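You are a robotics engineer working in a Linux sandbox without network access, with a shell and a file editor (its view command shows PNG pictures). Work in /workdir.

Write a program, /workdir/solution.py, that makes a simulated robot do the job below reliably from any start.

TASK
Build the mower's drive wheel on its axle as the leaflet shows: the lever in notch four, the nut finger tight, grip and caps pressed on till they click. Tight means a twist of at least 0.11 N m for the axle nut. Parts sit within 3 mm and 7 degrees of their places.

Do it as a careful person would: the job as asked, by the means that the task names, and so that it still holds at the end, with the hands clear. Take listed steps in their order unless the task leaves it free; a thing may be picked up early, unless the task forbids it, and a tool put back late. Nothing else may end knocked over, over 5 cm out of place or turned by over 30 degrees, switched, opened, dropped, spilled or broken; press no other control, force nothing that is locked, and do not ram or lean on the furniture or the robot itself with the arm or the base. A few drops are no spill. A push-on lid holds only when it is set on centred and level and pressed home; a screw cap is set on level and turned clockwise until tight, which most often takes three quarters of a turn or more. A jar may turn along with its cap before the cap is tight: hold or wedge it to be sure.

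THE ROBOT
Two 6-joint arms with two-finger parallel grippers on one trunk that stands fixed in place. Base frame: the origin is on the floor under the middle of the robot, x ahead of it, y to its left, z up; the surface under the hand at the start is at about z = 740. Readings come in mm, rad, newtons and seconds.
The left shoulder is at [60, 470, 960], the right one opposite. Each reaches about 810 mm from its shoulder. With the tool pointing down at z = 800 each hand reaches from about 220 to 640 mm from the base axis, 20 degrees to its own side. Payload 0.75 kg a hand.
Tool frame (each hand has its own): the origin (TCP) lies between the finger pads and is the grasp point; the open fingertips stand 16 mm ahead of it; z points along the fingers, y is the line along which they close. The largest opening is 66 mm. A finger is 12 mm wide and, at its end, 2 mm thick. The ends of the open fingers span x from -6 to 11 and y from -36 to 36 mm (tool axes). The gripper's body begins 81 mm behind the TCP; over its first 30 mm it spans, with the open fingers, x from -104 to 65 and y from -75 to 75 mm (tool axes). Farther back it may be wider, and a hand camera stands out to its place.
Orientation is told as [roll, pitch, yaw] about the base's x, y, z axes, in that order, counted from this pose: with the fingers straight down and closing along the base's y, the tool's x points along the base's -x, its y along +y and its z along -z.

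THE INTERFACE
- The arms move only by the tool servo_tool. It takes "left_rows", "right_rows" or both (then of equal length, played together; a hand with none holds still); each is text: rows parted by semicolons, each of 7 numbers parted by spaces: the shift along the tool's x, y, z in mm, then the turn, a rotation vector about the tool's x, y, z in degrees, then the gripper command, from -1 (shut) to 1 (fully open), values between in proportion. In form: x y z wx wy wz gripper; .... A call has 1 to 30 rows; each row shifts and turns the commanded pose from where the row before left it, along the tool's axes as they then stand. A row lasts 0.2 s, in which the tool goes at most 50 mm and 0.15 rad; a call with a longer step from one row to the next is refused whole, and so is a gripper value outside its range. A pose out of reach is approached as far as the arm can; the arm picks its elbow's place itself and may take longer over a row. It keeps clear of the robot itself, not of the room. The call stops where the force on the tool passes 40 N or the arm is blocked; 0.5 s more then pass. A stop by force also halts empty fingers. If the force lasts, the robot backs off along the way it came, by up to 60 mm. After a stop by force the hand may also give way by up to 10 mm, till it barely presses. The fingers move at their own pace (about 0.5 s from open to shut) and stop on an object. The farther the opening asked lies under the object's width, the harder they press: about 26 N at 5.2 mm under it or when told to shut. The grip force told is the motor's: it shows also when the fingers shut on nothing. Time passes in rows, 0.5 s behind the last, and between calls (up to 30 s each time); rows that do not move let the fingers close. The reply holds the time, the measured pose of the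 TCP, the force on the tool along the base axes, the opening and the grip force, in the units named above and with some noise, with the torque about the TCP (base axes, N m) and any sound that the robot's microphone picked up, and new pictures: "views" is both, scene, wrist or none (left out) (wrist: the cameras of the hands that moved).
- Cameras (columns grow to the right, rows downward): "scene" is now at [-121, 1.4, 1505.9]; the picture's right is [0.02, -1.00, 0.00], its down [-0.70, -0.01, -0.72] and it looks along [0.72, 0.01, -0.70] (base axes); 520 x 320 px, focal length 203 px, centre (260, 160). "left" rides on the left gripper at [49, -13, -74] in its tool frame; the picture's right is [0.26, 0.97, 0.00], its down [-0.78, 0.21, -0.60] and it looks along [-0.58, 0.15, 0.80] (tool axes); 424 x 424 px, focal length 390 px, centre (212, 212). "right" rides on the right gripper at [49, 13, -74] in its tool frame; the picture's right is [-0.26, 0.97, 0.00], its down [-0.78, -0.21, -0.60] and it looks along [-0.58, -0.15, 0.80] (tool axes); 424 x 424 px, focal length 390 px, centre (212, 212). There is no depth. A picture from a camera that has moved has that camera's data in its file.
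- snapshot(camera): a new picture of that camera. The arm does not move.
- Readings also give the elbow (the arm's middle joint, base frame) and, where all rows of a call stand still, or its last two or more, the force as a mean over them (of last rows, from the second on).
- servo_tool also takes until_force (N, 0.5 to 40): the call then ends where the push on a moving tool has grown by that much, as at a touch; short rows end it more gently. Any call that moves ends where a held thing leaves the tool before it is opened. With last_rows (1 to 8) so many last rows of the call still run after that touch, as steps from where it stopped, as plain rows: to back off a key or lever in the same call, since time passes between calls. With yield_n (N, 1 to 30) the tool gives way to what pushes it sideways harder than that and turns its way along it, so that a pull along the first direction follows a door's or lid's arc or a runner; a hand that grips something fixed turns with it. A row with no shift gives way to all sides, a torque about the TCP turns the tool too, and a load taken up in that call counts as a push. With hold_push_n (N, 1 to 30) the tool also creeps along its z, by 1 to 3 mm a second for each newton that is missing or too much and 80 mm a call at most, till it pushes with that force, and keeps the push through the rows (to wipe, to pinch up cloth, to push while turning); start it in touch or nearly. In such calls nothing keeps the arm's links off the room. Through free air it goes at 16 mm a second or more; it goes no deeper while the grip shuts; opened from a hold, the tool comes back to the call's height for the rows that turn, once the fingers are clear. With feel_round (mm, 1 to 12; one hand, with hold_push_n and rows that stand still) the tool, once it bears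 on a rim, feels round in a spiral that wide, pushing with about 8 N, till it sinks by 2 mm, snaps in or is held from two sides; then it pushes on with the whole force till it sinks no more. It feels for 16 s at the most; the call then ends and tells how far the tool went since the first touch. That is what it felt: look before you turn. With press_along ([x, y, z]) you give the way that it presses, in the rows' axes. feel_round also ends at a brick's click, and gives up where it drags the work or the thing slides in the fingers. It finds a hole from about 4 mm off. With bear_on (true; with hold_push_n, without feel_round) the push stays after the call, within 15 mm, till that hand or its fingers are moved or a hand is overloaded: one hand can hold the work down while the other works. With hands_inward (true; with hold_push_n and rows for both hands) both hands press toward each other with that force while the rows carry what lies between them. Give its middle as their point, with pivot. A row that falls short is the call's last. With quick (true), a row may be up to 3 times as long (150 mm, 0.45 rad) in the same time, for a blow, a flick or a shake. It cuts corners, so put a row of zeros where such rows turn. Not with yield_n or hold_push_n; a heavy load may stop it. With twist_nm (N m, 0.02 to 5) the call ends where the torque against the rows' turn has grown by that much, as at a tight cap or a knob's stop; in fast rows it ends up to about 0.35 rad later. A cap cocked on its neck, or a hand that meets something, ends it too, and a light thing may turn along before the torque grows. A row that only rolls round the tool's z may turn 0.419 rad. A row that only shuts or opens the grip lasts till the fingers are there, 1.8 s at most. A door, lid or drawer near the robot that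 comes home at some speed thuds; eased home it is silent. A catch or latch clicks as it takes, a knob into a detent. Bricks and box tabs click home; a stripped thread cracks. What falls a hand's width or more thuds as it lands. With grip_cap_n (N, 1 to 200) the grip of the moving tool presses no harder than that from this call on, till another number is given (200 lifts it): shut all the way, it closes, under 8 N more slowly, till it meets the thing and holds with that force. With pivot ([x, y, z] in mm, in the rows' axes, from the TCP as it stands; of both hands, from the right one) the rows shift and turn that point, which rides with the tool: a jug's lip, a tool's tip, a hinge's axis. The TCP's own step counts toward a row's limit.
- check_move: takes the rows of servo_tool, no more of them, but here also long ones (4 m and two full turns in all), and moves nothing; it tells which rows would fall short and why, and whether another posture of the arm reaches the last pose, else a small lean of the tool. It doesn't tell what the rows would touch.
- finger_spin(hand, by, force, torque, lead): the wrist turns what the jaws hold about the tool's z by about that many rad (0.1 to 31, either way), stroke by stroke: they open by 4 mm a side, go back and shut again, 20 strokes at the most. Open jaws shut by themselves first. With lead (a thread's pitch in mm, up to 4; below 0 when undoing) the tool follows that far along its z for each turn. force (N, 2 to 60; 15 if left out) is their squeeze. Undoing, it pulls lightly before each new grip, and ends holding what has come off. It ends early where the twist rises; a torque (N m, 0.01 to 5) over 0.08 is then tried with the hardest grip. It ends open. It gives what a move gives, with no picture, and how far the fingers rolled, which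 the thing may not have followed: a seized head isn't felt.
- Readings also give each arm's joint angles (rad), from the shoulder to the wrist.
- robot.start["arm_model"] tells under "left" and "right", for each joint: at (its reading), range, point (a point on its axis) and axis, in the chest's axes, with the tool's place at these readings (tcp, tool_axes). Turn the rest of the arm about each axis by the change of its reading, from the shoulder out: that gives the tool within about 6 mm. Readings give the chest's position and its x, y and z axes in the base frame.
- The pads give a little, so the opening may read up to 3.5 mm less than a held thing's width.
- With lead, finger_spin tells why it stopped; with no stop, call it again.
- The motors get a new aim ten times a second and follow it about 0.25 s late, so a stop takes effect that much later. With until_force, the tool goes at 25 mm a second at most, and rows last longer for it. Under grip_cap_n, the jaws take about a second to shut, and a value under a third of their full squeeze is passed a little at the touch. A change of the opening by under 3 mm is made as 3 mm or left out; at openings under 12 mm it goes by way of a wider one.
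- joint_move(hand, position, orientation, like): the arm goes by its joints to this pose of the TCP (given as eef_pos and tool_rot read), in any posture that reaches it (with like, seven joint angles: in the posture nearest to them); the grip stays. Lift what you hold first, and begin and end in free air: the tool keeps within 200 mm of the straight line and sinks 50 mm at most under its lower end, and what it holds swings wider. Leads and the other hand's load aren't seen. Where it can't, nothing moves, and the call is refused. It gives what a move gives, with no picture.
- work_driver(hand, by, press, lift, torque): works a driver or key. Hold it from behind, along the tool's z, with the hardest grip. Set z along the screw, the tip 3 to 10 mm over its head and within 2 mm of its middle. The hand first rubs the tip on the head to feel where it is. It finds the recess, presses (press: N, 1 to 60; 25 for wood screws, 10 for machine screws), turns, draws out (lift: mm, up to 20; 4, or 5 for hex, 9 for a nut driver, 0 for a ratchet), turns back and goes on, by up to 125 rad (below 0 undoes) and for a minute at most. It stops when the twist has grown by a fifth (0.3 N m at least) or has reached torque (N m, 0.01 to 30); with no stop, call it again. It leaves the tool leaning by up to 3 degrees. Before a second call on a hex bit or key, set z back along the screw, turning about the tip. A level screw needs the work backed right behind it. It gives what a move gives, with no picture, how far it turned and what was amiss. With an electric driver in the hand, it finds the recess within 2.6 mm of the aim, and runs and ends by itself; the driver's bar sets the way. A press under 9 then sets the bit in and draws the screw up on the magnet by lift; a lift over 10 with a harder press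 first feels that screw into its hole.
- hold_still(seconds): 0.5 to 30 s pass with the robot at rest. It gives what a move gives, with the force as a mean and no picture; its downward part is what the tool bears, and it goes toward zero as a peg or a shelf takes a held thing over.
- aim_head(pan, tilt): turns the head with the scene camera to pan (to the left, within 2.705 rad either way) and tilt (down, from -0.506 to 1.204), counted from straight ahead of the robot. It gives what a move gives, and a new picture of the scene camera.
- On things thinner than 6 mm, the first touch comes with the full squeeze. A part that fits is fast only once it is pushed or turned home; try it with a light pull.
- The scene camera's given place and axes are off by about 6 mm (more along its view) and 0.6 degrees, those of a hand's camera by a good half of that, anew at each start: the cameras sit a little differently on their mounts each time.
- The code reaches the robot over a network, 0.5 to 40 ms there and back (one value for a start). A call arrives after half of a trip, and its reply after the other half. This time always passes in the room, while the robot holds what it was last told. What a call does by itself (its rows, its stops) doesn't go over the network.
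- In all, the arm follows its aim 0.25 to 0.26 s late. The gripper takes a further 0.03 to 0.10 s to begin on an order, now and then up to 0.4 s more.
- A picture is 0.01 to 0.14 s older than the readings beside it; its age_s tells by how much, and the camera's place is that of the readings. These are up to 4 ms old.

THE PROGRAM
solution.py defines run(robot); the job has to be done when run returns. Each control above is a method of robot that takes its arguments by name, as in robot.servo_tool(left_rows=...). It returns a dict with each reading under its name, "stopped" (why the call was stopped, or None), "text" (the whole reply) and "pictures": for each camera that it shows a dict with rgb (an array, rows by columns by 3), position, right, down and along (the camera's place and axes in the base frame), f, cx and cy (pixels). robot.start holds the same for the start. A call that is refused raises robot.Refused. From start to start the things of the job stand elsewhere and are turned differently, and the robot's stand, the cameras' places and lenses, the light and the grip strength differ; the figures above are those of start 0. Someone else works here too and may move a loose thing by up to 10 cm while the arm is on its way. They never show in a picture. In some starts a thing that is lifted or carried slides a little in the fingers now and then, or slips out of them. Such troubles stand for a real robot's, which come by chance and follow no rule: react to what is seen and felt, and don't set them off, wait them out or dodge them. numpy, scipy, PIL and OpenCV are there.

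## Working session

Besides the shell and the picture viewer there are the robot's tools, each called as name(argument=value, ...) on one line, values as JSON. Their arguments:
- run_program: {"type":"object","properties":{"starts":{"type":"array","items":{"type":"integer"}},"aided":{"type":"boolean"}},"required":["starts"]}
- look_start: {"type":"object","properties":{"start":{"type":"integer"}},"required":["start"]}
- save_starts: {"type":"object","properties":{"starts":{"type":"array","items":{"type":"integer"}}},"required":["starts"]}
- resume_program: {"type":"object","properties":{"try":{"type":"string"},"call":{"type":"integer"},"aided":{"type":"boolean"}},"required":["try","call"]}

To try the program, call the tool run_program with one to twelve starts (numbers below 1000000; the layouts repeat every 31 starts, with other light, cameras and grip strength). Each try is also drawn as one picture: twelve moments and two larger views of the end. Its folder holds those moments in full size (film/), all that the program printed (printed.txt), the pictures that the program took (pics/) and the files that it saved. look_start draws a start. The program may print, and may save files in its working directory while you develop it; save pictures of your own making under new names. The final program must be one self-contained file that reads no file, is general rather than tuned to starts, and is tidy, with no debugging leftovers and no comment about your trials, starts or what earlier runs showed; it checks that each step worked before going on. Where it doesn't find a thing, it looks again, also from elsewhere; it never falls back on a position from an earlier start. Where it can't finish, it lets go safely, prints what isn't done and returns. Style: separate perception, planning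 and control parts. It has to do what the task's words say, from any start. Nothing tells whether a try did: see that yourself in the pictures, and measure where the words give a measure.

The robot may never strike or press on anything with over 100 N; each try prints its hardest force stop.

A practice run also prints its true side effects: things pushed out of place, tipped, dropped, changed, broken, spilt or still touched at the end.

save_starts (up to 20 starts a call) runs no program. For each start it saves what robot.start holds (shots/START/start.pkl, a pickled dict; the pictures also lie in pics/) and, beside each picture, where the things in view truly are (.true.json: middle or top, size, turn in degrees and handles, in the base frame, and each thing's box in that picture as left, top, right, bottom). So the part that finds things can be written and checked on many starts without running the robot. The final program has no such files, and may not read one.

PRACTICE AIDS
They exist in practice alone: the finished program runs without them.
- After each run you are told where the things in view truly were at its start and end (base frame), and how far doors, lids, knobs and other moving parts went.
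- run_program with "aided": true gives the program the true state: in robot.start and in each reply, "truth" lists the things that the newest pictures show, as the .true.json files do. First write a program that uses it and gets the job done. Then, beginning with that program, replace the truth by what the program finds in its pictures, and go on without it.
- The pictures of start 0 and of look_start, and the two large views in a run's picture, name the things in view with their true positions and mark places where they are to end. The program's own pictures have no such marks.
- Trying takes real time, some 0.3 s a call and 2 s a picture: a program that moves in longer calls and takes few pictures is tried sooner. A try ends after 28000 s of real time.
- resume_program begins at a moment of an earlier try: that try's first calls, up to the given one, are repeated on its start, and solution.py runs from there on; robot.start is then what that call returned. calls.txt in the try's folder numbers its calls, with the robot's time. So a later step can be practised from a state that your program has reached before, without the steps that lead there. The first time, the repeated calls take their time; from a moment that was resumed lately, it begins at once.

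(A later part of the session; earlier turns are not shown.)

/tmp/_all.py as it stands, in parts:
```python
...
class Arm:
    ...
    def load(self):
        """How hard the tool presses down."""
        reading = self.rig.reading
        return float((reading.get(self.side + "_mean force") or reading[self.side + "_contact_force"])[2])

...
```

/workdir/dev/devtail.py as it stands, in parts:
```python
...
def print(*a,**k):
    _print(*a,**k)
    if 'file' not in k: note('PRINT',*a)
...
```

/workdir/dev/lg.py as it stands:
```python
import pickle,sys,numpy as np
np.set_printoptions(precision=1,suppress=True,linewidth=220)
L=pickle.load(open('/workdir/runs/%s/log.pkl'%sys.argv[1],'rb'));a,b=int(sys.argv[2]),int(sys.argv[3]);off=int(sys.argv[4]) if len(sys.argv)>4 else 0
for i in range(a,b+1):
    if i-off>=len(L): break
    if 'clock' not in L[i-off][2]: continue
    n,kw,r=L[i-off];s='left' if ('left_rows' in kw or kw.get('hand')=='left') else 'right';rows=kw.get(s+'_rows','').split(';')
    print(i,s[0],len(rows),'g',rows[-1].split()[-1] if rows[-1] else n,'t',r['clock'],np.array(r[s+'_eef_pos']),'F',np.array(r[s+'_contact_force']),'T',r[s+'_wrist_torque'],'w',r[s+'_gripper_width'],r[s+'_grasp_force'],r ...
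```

```bash
cd /workdir && ./nt 029_start2 | grep -B6 -A2 "STOP the force" | grep -v -E "line up|fixture|TRUTH|true| lower " | cut -c1-120 | head -40; python3 dev/lg.py 029_start41 505 545 | awk '{print}' | cut -c1-190 | grep -E "^(507|508|510|511|513|514|515|516|518|521|523|525|528|533|535|536|537|538|539|540|541|542|543|544) "; python3 - <<'E'
import pickle
L=pickle.load(open('/workdir/runs/029_start41/log.pkl','rb'));last=None
for i in range(500,560):
    for t in L[i][2].get('truth',[]) or []:
        if t['name']=='drive wheel' and (t['centre'],t['tilt'])!=last: last=(t['centre'],t['tilt']);print(i,t['centre'],t['tilt'],t['foot_top_z'][0],end=' | ')
E
```

```text
 560 press 6 [-0.6 0.4 60.5] [ 0. -0.1 -0. ] [ 0. -0.4 9.9] 10.08 1
 561 SOUND heard: snap
 561 press 12 [-0.2 0.2 59.5] [ 0.1 -0.2 0.1] [ 2.7 4.6 19.1] 18.74 2
 561 tamped 51.1 51.6
 566 aim [-0.2 -0.1 0.6]
 568 aim [ 0.1 0.1 -0.3]
 569 STOP the force on the tool passed its limit at 50 N (the readings are from after the stop)
 570 aim [-0.4 -0.2 -0. ]
 570 PRINT the right arm was stopped on its way: stopped in row 2 (right hand): the force on the tool passed its limit a
 571 aim [ 0.1 -0. 0.1]
 572 built pinion cap 0.7 0.7 96 [-0. -0.1 0.2 -0.6 -0.5 0. ]
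 573 aim [ 0.2 0.2 -1.3]
 574 STOP the force on the tool passed its limit at 40 N (the readings are from after the stop)
 575 aim [-0. 0.1 0.1]
 575 PRINT the right arm was stopped on its way: stopped in row 8 (right hand): the force on the tool passed its limit a
 579 aim [0.1 0.1 0.5]
 580 built pinion cap 0.69 0.69 96 [-0. -0. 0.1 -1. -0.4 0. ]
 581 aim [-0.6 -0.8 0.3]
 582 STOP the force on the tool passed its limit at 40 N (the readings are from after the stop)
 583 aim [-0.5 -0.9 -0.9]
 583 PRINT the right arm was stopped on its way: stopped in row 7 (right hand): the force on the tool passed its limit a
--
 720 press 6 [ 0.7 -0.4 83.5] [ 0.2 -0. -0.2] [-2.9 -2.3 11.6] 10.94 2
 721 press 12 [ 0.7 -0.5 83.5] [ 0.1 -0.1 -0.2] [ 0.3 -2.5 15.3] 15.38 2
 722 press 18 [ 0.6 -0.9 83.1] [-0.1 0.1 -0.1] [ 2.4 0.3 20.4] 18.94 2
 723 press 24 [ 0.3 -1.5 78.4] [-0. -0.1 -0.1] [ 6.7 5.7 29.2] 29.51 2
 724 press 25 [ 0.4 -1.3 78.4] [-0. -0.1 -0.1] [-8.3 -8.9 26.8] 27.27 2
 725 press 31 [ 0.5 -1.4 78.5] [-0.3 0.2 -0.2] [-6.1 -7.8 29.6] 28.52 2
 726 STOP the force on the tool passed its limit at 45 N (the readings are from after the stop)
 727 aim [0.2 0.3 0.3]
 727 press 36 [ 0.1 -0.5 78.1] [-0.1 0.1 -0.1] [3.5 2.8 0.2] 0.2 2
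507 l 8 g -1.0000 t 888.6 [504.2 227.1 800.9] F [ 2.3 -0.4 -6.4] T [-0.15, -0.07, -0.07] w 37.0 33.4 [0.733, 1.011, 0.0, 0.976, -0.623, 1.583, -0.981]
508 l 16 g -1.0000 t 892.5 [504.4 226.2 893.4] F [-1.1  1.1 -7. ] T [-0.17, 0.01, -0.04] w 37.0 33.3 [0.733, 0.874, 0.0, 0.918, -0.632, 1.74, -1.112]
510 l 30 g -1.0000 t 900.2 [519.2  49.8 937.7] F [-7.3  7.7 -5.4] T [0.11, 0.13, 0.02] w 37.0 32.5 [0.801, 0.922, 0.0, 0.536, -0.187, 1.438, 0.853]
511 l 30 g -1.0000 t 905.9 [ 494.5 -100.6  903.9] F [-6.9  7.3 -4.2] T [-0.02, -0.01, 0.05] w 37.0 32.8 [0.864, 1.014, 0.0, 0.616, 0.281, 0.801, 2.772]
513 l 3 g -1.0000 t 907.8 [ 494.9 -100.1  903.4] F [ 4.  -6.2 -2.4] T [0.13, 0.09, 0.01] w 37.0 33.0 [0.864, 1.016, 0.0, 0.613, 0.276, 0.805, 2.77]
514 l 3 g -1.0000 t 909.0 [495.  -98.7 902.3] F [-5.1  5.3 -5.6] T [-0.07, -0.02, 0.02] w 37.0 32.8 [0.864, 1.016, 0.0, 0.616, 0.271, 0.81, 2.77]
515 l 2 g -1.0000 t 909.9 [494.  -97.6 902.5] F [ 1.1 -2.  -7.2] T [-0.04, -0.04, -0.01] w 37.0 33.1 [0.864, 1.014, 0.0, 0.611, 0.265, 0.824, 2.772]
516 l 1 g -1.0000 t 910.6 [494.  -97.6 903. ] F [ 0.9 -1.4 -6.5] T [-0.09, -0.05, 0.02] w 37.0 32.6 [0.864, 1.014, 0.0, 0.611, 0.265, 0.824, 2.772]
518 l 30 g -1.0000 t 915.7 [509.2 -13.6 897.7] F [-8.3  5.  -4.5] T [0.13, 0.06, 0.0] w 36.9 33.2 [0.721, 1.042, 0.0, 0.483, 0.361, 1.267, 2.391]
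521 l 3 g -1.0000 t 918.7 [509.  -12.4 894.9] F [-4.7  2.8 -5.8] T [-0.05, -0.07, 0.03] w 36.9 32.7 [0.721, 1.049, 0.0, 0.48, 0.358, 1.272, 2.391]
523 l 1 g -1.0000 t 921.6 [505.   -8.3 918.4] F [ 4.  -4.3 -5.7] T [0.0, -0.07, 0.03] w 36.9 33.0 [0.721, 1.061, 0.0, 0.367, 0.342, 1.388, 2.428]
525 l 30 g -1.0000 t 926.7 [495.6  34.5 872.3] F [-0.2 -0.1 -3.3] T [0.08, 0.05, -0.01] w 36.9 33.1 [0.714, 1.061, 0.0, 0.469, 0.223, 1.491, 1.831]
528 l 10 g -1.0000 t 931.6 [486.9  41.7 889.1] F [-6.9  4.7 -5.1] T [-0.09, -0.08, -0.02] w 36.9 33.7 [0.714, 1.077, 0.0, 0.382, 0.223, 1.618, 1.857]
533 l 27 g -1.0000 t 937.3 [487.5  58.3 835.5] F [-7.3  5.8 -3.7] T [-0.06, -0.12, 0.04] w 36.9 33.0 [0.7, 1.091, 0.0, 0.529, 0.202, 1.529, 1.705]
535 l 6 g -1.0000 t 939.8 [489.9  57.2 828.8] F [ 2.5 -2.1 -2.3] T [0.09, 0.09, -0.02] w 36.9 32.7 [0.7, 1.1, 0.0, 0.534, 0.199, 1.504, 1.703]
536 l 6 g -1.0000 t 941.5 [491.6  59.7 817.6] F [ 2.2 -0.3 -0.1] T [-0.03, 0.09, 0.0] w 37.0 33.0 [0.695, 1.11, 0.0, 0.548, 0.197, 1.484, 1.693]
537 l 6 g -1.0000 t 943.2 [495.   64.9 808.1] F [3.1 2.2 1.5] T [-0.03, 0.14, -0.08] w 37.0 33.0 [0.686, 1.115, 0.0, 0.571, 0.194, 1.459, 1.684]
538 l 6 g -1.0000 t 945.0 [496.5  70.  797.8] F [-10.5   9.8   2.2] T [-0.19, -0.2, -0.09] w 37.0 32.7 [0.679, 1.117, 0.0, 0.602, 0.19, 1.433, 1.669]
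539 l 6 g -1.0000 t 946.7 [495.9  70.2 795. ] F [-6.3  7.3  8.7] T [0.22, 0.41, -0.06] w 37.2 32.9 [0.679, 1.117, 0.0, 0.609, 0.19, 1.428, 1.667]
540 l 6 g -1.0000 t 948.5 [496.1  70.1 794.8] F [-1.5  3.5 16.4] T [0.33, 0.41, -0.09] w 37.2 33.2 [0.679, 1.119, 0.0, 0.607, 0.19, 1.426, 1.667]
541 l 3 g -1.0000 t 949.6 [497.6  69.9 800.1] F [-7.1  6.2 -3.7] T [-0.08, -0.09, -0.01] w 37.2 33.6 [0.679, 1.114, 0.0, 0.599, 0.187, 1.435, 1.667]
542 l 3 g -1.0000 t 950.7 [498.5  69.5 802.6] F [-4.6  4.8 -3.7] T [-0.03, -0.07, 0.01] w 37.2 33.3 [0.679, 1.114, 0.0, 0.59, 0.185, 1.44, 1.669]
543 l 2 g 0.3727 t 951.9 [498.7  69.4 802.8] F [ 0.2 -0.1 -0.6] T [0.04, 0.05, -0.02] w 45.2 0.0 [0.679, 1.114, 0.0, 0.59, 0.185, 1.442, 1.669]
544 l 10 g 0.3727 t 954.4 [499.1  69.  858.8] F [-2.3  1.  -2.1] T [-0.06, -0.09, -0.02] w 45.2 0.0 [0.679, 1.07, 0.0, 0.49, 0.183, 1.573, 1.688]
500 [516.0, 236.0, 763.0] 0 740.0 | 505 [517.0, 235.0, 763.0] 0 740.0 | 506 [516.0, 236.0, 764.0] 0 740.0 | 507 [511.0, 240.0, 782.0] 2 755.0 | 508 [510.0, 239.0, 874.0] 2 845.0 | 509 [510.0, 239.0, 875.0] 2 847.0 | 510 [538.0, 54.0, 913.0] 63 786.0 | 511 [497.0, -111.0, 870.0] 5 837.0 | 512 [497.0, -110.0, 870.0] 5 836.0 | 513 [497.0, -110.0, 869.0] 5 836.0 | 514 [498.0, -109.0, 868.0] 5 833.0 | 515 [497.0, -107.0, 868.0] 6 832.0 | 516 [497.0, -107.0, 869.0] 6 833.0 | 517 [497.0, -107.0, 870.0] 6 834.0 | 518 [508.0, -20.0, 862.0] 3 834.0 | 519 [508.0, -19.0, 859.0] 3 831.0 | 520 [508.0, -19.0, 858.0] 3 830.0 | 522 [504.0, -11.0, 882.0] 4 851.0 | 523 [504.0, -11.0, 883.0] 4 852.0 | 524 [504.0, -11.0, 884.0] 4 853.0 | 525 [495.0, 37.0, 838.0] 16 779.0 | 526 [496.0, 37.0, 837.0] 16 779.0 | 527 [496.0, 37.0, 838.0] 16 779.0 | 528 [486.0, 48.0, 855.0] 17 795.0 | 529 [486.0, 48.0, 854.0] 17 794.0 | 530 [487.0, 48.0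, 860.0] 17 800.0 | 531 [488.0, 47.0, 862.0] 17 802.0 | 532 [488.0, 48.0, 862.0] 17 802.0 | 533 [486.0, 63.0, 802.0] 19 739.0 | 534 [487.0, 63.0, 805.0] 19 742.0 | 535 [488.0, 62.0, 795.0] 19 732.0 | 536 [489.0, 64.0, 784.0] 14 730.0 | 537 [491.0, 67.0, 774.0] 8 737.0 | 538 [492.0, 70.0, 765.0] 2 739.0 | 539 [492.0, 70.0, 763.0] 0 740.0 | 541 [494.0, 69.0, 768.0] 0 744.0 | 542 [495.0, 69.0, 770.0] 1 746.0 | 543 [495.0, 72.0, 763.0] 0 740.0 | 
```

```bash
cd /workdir && wc -l src/*.py && cat mk.sh && cat dev/opt.py
```

```text
   122 src/00_head.py
    53 src/05_kin.py
   161 src/10_solids.py
    51 src/12_bulk.py
   213 src/14_things.py
   192 src/20_fit.py
   120 src/25_calib.py
   218 src/30_find.py
   174 src/35_bench.py
   126 src/40_plan.py
   318 src/45_grasp.py
   233 src/50_arm.py
   162 src/60_scout.py
   674 src/70_job.py
  2817 total
#!/bin/bash
cd /workdir; cat src/*.py > solution.py; for f in "$@"; do cat dev/$f.py >> solution.py; done; python3 -m py_compile solution.py
PEEK=True
```

```bash
cd /workdir && cat src/00_head.py src/05_kin.py src/10_solids.py src/12_bulk.py
```

```text
"""Builds the mower's drive wheel on its axle, step by step as the leaflet shows.

Units are mm, rad and N. Poses are 4 x 4 matrices. The parts of this file:
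geometry, shapes, perception, planning, control, and the job itself.
"""
import math
import re
from contextlib import suppress
from dataclasses import dataclass, field, replace
from functools import cache, cached_property, partial

import cv2
import numpy as np
from numpy.lib.stride_tricks import sliding_window_view
from scipy.linalg import block_diag
from scipy.spatial import ConvexHull, cKDTree

TABLE = 740.0
TURN = 2 * math.pi
UP = np.array([0.0, 0.0, 1.0])
HANDS = ("left", "right")


# ====================================================================== geometry

def norm(v):
    return float(np.linalg.norm(v))


def unit(v):
    v = np.asarray(v, float)
    return v / np.maximum(np.linalg.norm(v, axis=-1, keepdims=True), 1e-12)


def wrap(angle, period=TURN):
    return (angle + period / 2) % period - period / 2


def rotation(vector):
    return cv2.Rodrigues(np.array(vector, float))[0]


def rotvec(R):
    skew = np.array([R[2, 1] - R[1, 2], R[0, 2] - R[2, 0], R[1, 0] - R[0, 1]]) / 2
    sine, cosine = norm(skew), (np.trace(R) - 1) / 2
    if sine < 1e-4 and cosine < 0:
        return cv2.Rodrigues(np.ascontiguousarray(R))[0].ravel()
    return skew * (math.atan2(sine, cosine) / sine if sine > 1e-12 else 1.0)


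def turn_about(axis, angle):
    """Rotations about a coordinate axis, for one angle or an array of them."""
    i, j = (axis + 1) % 3, (axis + 2) % 3
    R = np.zeros(np.shape(angle) + (3, 3))
    R[..., axis, axis] = 1
    R[..., i, i] = R[..., j, j] = np.cos(angle)
    R[..., j, i] = np.sin(angle)
    R[..., i, j] = -R[..., j, i]
    return R


turn_x, turn_y, turn_z = (partial(turn_about, axis) for axis in range(3))


def pose(position=(0, 0, 0), R=np.eye(3)):
    T = np.zeros(np.broadcast_shapes(np.shape(position)[:-1], R.shape[:-2]) + (4, 4))
    T[..., :3, :3], T[..., :3, 3], T[..., 3, 3] = R, position, 1
    return T


def inverse(T):
    return pose(-T[:3, :3].T @ T[:3, 3], T[:3, :3].T)


def carry(T, points):
    shift = T[..., None, :3, 3] if T.ndim > 2 else T[:3, 3]
    return np.asarray(points, float) @ np.swapaxes(T[..., :3, :3], -1, -2) + shift


def nudged(T, step):
    """T shifted by step[:3] and turned about its own origin by step[3:]."""
    return pose(T[:3, 3] + step[:3], rotation(step[3:]) @ T[:3, :3])


def offset(T, origin):
    """The step that takes the pose origin to T."""
    return np.r_[T[:3, 3] - origin[:3, 3], rotvec(T[:3, :3] @ origin[:3, :3].T)]


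def shifted(T, shift):
    return pose(T[..., :3, 3] + shift, T[..., :3, :3])


def heading(T):
    return math.atan2(T[1, 0], T[0, 0])


def levelled(T):
    return pose(T[:3, 3], turn_z(heading(T)))


def angle_between(a, b):
    return math.acos(min(1.0, max(-1.0, float(unit(a) @ unit(b)))))


def tilt_of(T):
    return angle_between(T[:3, 2], UP)


def swing(a, b):
    """The shortest rotation that takes direction a to direction b."""
    return rotation(unit(np.cross(a, b)) * angle_between(a, b))


def arc(radius, first, last, count, centre=(0, 0)):
    angles = np.radians(np.linspace(first, last, count))
    return np.c_[np.cos(angles), np.sin(angles)] * radius + centre


def grid(*axes):
    """All combinations of the values on some axes, as one flat array per axis."""
    return [values.ravel() for values in np.meshgrid(*axes, indexing="ij")]


def tool_axes(yaw, lean=0.0):
    """Fingers down, closing level; `lean` swings the fingertips toward the heading `yaw`."""
    return turn_z(yaw) @ turn_y(math.pi - lean)


class Linkage:
    """Kinematics of one arm: yaw, two pitch joints and a roll-pitch-roll wrist. Zero points straight up."""

    def __init__(self, model, chest):
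        point, at = np.array(model["point"], float), model["at"]
        self.shoulder = np.round(point[1] + chest)
        upper = point[3] - point[1]
        self.upper, self.fore = norm(upper), norm(point[5] - point[3])
        self.hand = norm(np.array(model["tcp"]) - point[5])
        self.crank = math.atan2(upper[:2] @ unit((point[5] - point[1])[:2]), upper[2]) - at[1]

    def chain(self, q):
        """The tool's pose, and a point on each joint's axis with that axis."""
        q = np.moveaxis(q, -1, 0)
        base = turn_z(q[0])
        fore = base @ turn_y(q[1] + q[2])
        rolled = fore @ turn_z(q[3])
        R = rolled @ turn_y(q[4]) @ turn_z(q[5])
        elbow = self.shoulder + (base @ turn_y(q[1] + self.crank))[..., 2] * self.upper
        wrist = elbow + fore[..., 2] * self.fore
        points = self.shoulder, self.shoulder, elbow, wrist, wrist, wrist
        axes = UP, base[..., 1], base[..., 1], fore[..., 2], rolled[..., 1], R[..., 2]
        return pose(wrist + R[..., 2] * self.hand, R), points, axes

    def tool(self, q):
        return self.chain(q)[0]

    def rates(self, q, point=None):
        """How a point that rides with the tool shifts and turns with each joint."""
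        T, points, axes = self.chain(q)
        point = T[:3, 3] if point is None else point
        return np.vstack([np.cross(axes, point - np.array(points)).T, np.transpose(axes)])

    def joints(self, T, least_bend=0.0):
        """The joint angles for tool poses; beyond reach, those of the arm with the least bend of its elbow."""
        x, y, z = np.moveaxis(T[..., :3, 3] - T[..., :3, 2] * self.hand - self.shoulder, -1, 0)
        out, yaw = np.hypot(x, y), np.arctan2(y, x)
        cosine = (out * out + z * z - self.upper ** 2 - self.fore ** 2) / (2 * self.upper * self.fore)
        bend = np.arccos(np.clip(cosine, -1, math.cos(least_bend)))
        raised = np.arctan2(out, z) - np.arctan2(self.fore * np.sin(bend), self.upper + self.fore * np.cos(bend))
        M = turn_y(-raised - bend) @ turn_z(-yaw) @ T[..., :3, :3]
        return np.stack([yaw, raised - self.crank, bend + self.crank, np.arctan2(M[..., 1, 2], M[..., 0, 2]),
                         np.arccos(np.clip(M[..., 2, 2], -1, 1)), np.arctan2(M[..., 2, 1], -M[..., 2, 0])], -1)

    def bearing(self, point):
        return math.atan2(point[1] - self.shoulder[1], point[0] - self.shoulder[0])

# ====================================================================== shapes

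NEAR = 0.35


def line_samples(a, b, spacing):
    count = max(1, int(norm(b - a) / spacing + 0.3))
    share = (np.arange(count)[:, None] + 0.5) / count
    return a + (b - a) * share, np.tile(unit(b - a), (count, 1))


def circle_samples(centre, radius, spacing):
    count = int(np.clip(2 * math.pi * radius / spacing, 10, 120))
    angles = np.arange(count) * 2 * math.pi / count
    c, s = np.cos(angles), np.sin(angles)
    return centre + radius * np.c_[c, s, 0 * c], np.c_[-s, c, 0 * c]


class Turned:
    """A solid of revolution about an upright axis, from its (radius, height) profile.

    The profile's corners listed in `faint` give no edges.
    """

    def __init__(self, profile, at=(0, 0), faint=()):
        self.profile = np.array(profile, float)
        self.at = np.array([at[0], at[1], 0.0])
        self.faint = faint

    def edges(self, eye, spacing):
        found = [circle_samples(self.at + z * UP, r, spacing)
                 for i, (r, z) in enumerate(self.profile) if r > 0 and i not in self.faint]
        eye = eye - self.at
        away, bearing = math.hypot(eye[0], eye[1]), math.atan2(eye[1], eye[0])
        for (r0, z0), (r1, z1) in zip(self.profile, self.profile[1:]):
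            if z1 - z0 < 1.5:
                continue
            cosine = (r0 + (r1 - r0) / (z1 - z0) * (eye[2] - z0)) / max(away, 1e-6)
            if abs(cosine) < 1:
                for side in (-1, 1):
                    angle = bearing + side * math.acos(cosine)
                    out = np.array([math.cos(angle), math.sin(angle), 0.0])
                    found.append(line_samples(self.at + out * r0 + z0 * UP,
                                              self.at + out * r1 + z1 * UP, spacing))
        return found

    def hit(self, origin, ray):
        """How far each ray goes till it meets the solid."""
        o, d = (origin - self.at)[:, None, :], ray[:, None, :]
        (r0, z0), (r1, z1) = self.profile[:-1].T, self.profile[1:].T
        dr, dz = r1 - r0, np.where(abs(z1 - z0) < 1e-3, 1e-3, z1 - z0)
        base, rate = r0 + dr / dz * (o[..., 2] - z0), dr / dz * d[..., 2]
        a = d[..., 0] ** 2 + d[..., 1] ** 2 - rate ** 2
        b = o[..., 0] * d[..., 0] + o[..., 1] * d[..., 1] - base * rate
        c = o[..., 0] ** 2 + o[..., 1] ** 2 - base ** 2
        a, square = np.where(abs(a) < 1e-12, 1e-12, a), b * b - a * c
        nearest = np.full(len(ray), np.inf)
        for sign in (-1, 1):
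            t = (-b + sign * np.sqrt(np.maximum(square, 0))) / a
            share = (o[..., 2] + t * d[..., 2] - z0) / dz
            real = (square > 0) & (t > NEAR) & (share >= 0) & (share <= 1)
            nearest = np.minimum(nearest, np.where(real, t, np.inf).min(1))
        return nearest


class Slab:
    """A flat piece between two heights, from its outline and its round holes (x, y, radius)."""

    GRAIN = 0.2

    def __init__(self, outline, low, high, holes=(), underside=True):
        self.outline, self.low, self.high = np.array(outline, float), low, high
        self.holes = holes
        self.levels = (low, high) if underside else (high,)
        self.corner = self.outline.min(0) - 1
        size = np.ceil((self.outline.max(0) + 1 - self.corner) / self.GRAIN).astype(int)
        self.mask = np.zeros(size[::-1], np.uint8)
        cv2.fillPoly(self.mask, [np.round((self.outline - self.corner) / self.GRAIN).astype(np.int32)], 1)
        for x, y, r in holes:
            centre = np.round(((x, y) - self.corner) / self.GRAIN).astype(int)
            cv2.circle(self.mask, tuple(centre.tolist()), round(r / self.GRAIN), 0, -1)
        self.mask = cv2.erode(self.mask, np.ones((3, 3), np.uint8))

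    def edges(self, eye, spacing):
        ring = np.vstack([self.outline, self.outline[:1]])
        way = np.r_[0, np.cumsum(np.linalg.norm(np.diff(ring, axis=0), axis=1))]
        count = max(12, int(way[-1] / spacing))
        at = (np.arange(count) + 0.5) * way[-1] / count
        side = np.searchsorted(way, at) - 1
        along = unit(np.diff(ring, axis=0))[side]
        points = ring[side] + along * (at - way[side])[:, None]
        found = []
        for z in self.levels:
            found.append((np.c_[points, np.full(count, z)], np.c_[along, np.zeros(count)]))
            found += [circle_samples(np.array([x, y, z]), r, spacing) for x, y, r in self.holes]
        if len(self.outline) <= 8:
            found += [line_samples(np.r_[p, self.low], np.r_[p, self.high], spacing) for p in self.outline]
        return found

    def hit(self, origin, ray):
        rise = np.where(abs(ray[:, 2]) < 1e-3, 1e-3, ray[:, 2])
        levels = np.linspace(self.low + 0.02, self.high - 0.02, 3 + int(self.high - self.low))
        t = (levels - origin[:, 2:]) / rise[:, None]
        cell = np.round((origin[:, None, :2] + t[..., None] * ray[:, None, :2] - self.corner) / self.GRAIN)
        cell = np.clip(cell, 0, np.array(self.mask.shape[::-1]) - 1).astype(int)
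        solid = (self.mask[cell[..., 1], cell[..., 0]] > 0) & (t > NEAR)
        return np.where(solid, t, np.inf).min(1)


class Wedge:
    """The convex hull of some corners; `lines` are the pairs of corners that show as edges."""

    def __init__(self, corners, lines=()):
        self.corners, self.lines = np.array(corners, float), lines
        self.faces = ConvexHull(self.corners).equations

    def edges(self, eye, spacing):
        return [line_samples(self.corners[a], self.corners[b], spacing) for a, b in self.lines]

    def hit(self, origin, ray):
        outside = origin @ self.faces[:, :3].T + self.faces[:, 3] + 0.05
        rate = ray @ self.faces[:, :3].T
        t = -outside / np.where(abs(rate) < 1e-9, 1e-9, rate)
        enter = np.maximum(np.where(rate < 0, t, -np.inf).max(1), NEAR)
        leave = np.where(rate >= 0, t, np.inf).min(1)
        return np.where(enter < leave, enter, np.inf)


class Placed:
    """A shape at a pose, as one solid of a larger shape."""

    def __init__(self, shape, T):
        self.shape, self.pose = shape, T

    def edges(self, eye, spacing):
        points, tangents = self.shape.edges(self.pose, eye, spacing)
        return [(carry(self.pose, points), tangents @ self.pose[:3, :3].T)]

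    def hit(self, origin, ray):
        return self.shape.hit(self.pose, origin, ray)


class Shape:
    """Solids that move together; `frame` is their pose in the shape's own frame."""

    def __init__(self, *solids, frame=np.eye(4)):
        self.solids, self.frame = solids, frame

    def hit(self, T, origin, ray):
        T = T @ self.frame
        origin = carry(inverse(T), np.broadcast_to(origin, ray.shape))
        ray = ray @ T[:3, :3]
        return np.min([solid.hit(origin, ray) for solid in self.solids], axis=0)

    def edges(self, T, eye, spacing):
        """Points on the shape's edges as seen from the eye, and their tangents, in its own frame."""
        eye = carry(inverse(T @ self.frame), eye)
        found = [edge for solid in self.solids for edge in solid.edges(eye, spacing)]
        points, tangents = (np.vstack(column) for column in zip(*found))
        return carry(self.frame, points), tangents @ self.frame[:3, :3].T


class Round:
    """The room that an upright disc or ring takes, from the table up to `top`."""

    def __init__(self, radius, top, at=(0, 0), inner=-math.inf):
        self.radius, self.top, self.at, self.inner = radius, top, np.array(at, float), inner

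    def placed(self, T):
        at = carry(T, [*self.at, self.top])
        return Round(self.radius, at[2], at[:2], self.inner)

    def gaps(self, points):
        out = np.hypot(points[..., 0] - self.at[0], points[..., 1] - self.at[1])
        return np.maximum(np.maximum(out - self.radius, self.inner - out), points[..., 2] - self.top)


class Block:
    """The room that a convex outline takes, from the table up to `top`."""

    def __init__(self, corners, top):
        self.corners, self.top = np.array(corners, float), top
        self.at = self.corners.mean(0)
        self.radius = float(np.linalg.norm(self.corners - self.at, axis=1).max())
        self.sides = ConvexHull(self.corners).equations

    def placed(self, T):
        corners = carry(T, np.c_[self.corners, np.full(len(self.corners), self.top)])
        return Block(corners[:, :2], corners[:, 2].max())

    def gaps(self, points):
        out = (points[..., :2] @ self.sides[:, :2].T + self.sides[:, 2]).max(-1)
        return np.maximum(out, points[..., 2] - self.top)


def oblong(x0, x1, y0, y1):
    return [(x0, y0), (x1, y0), (x1, y1), (x0, y1)]


def footprint(bulks, margin, spacing):
    """Points of the plane z = 0 that cover some bulks, widened by a margin."""
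    points = []
    for bulk in bulks:
        if isinstance(bulk, Round):
            for radius in np.arange(bulk.radius + margin, 0, -spacing):
                points.append(arc(radius, 0, 360, 2 + math.ceil(TURN * radius / spacing), bulk.at)[1:])
        else:
            low, high = bulk.corners.min(0) - margin, bulk.corners.max(0) + margin
            points.append(np.transpose(grid(*(np.linspace(a, b, 1 + math.ceil((b - a) / spacing))
                                              for a, b in zip(low, high)))))
    return np.pad(np.vstack(points), ((0, 0), (0, 1)))
```

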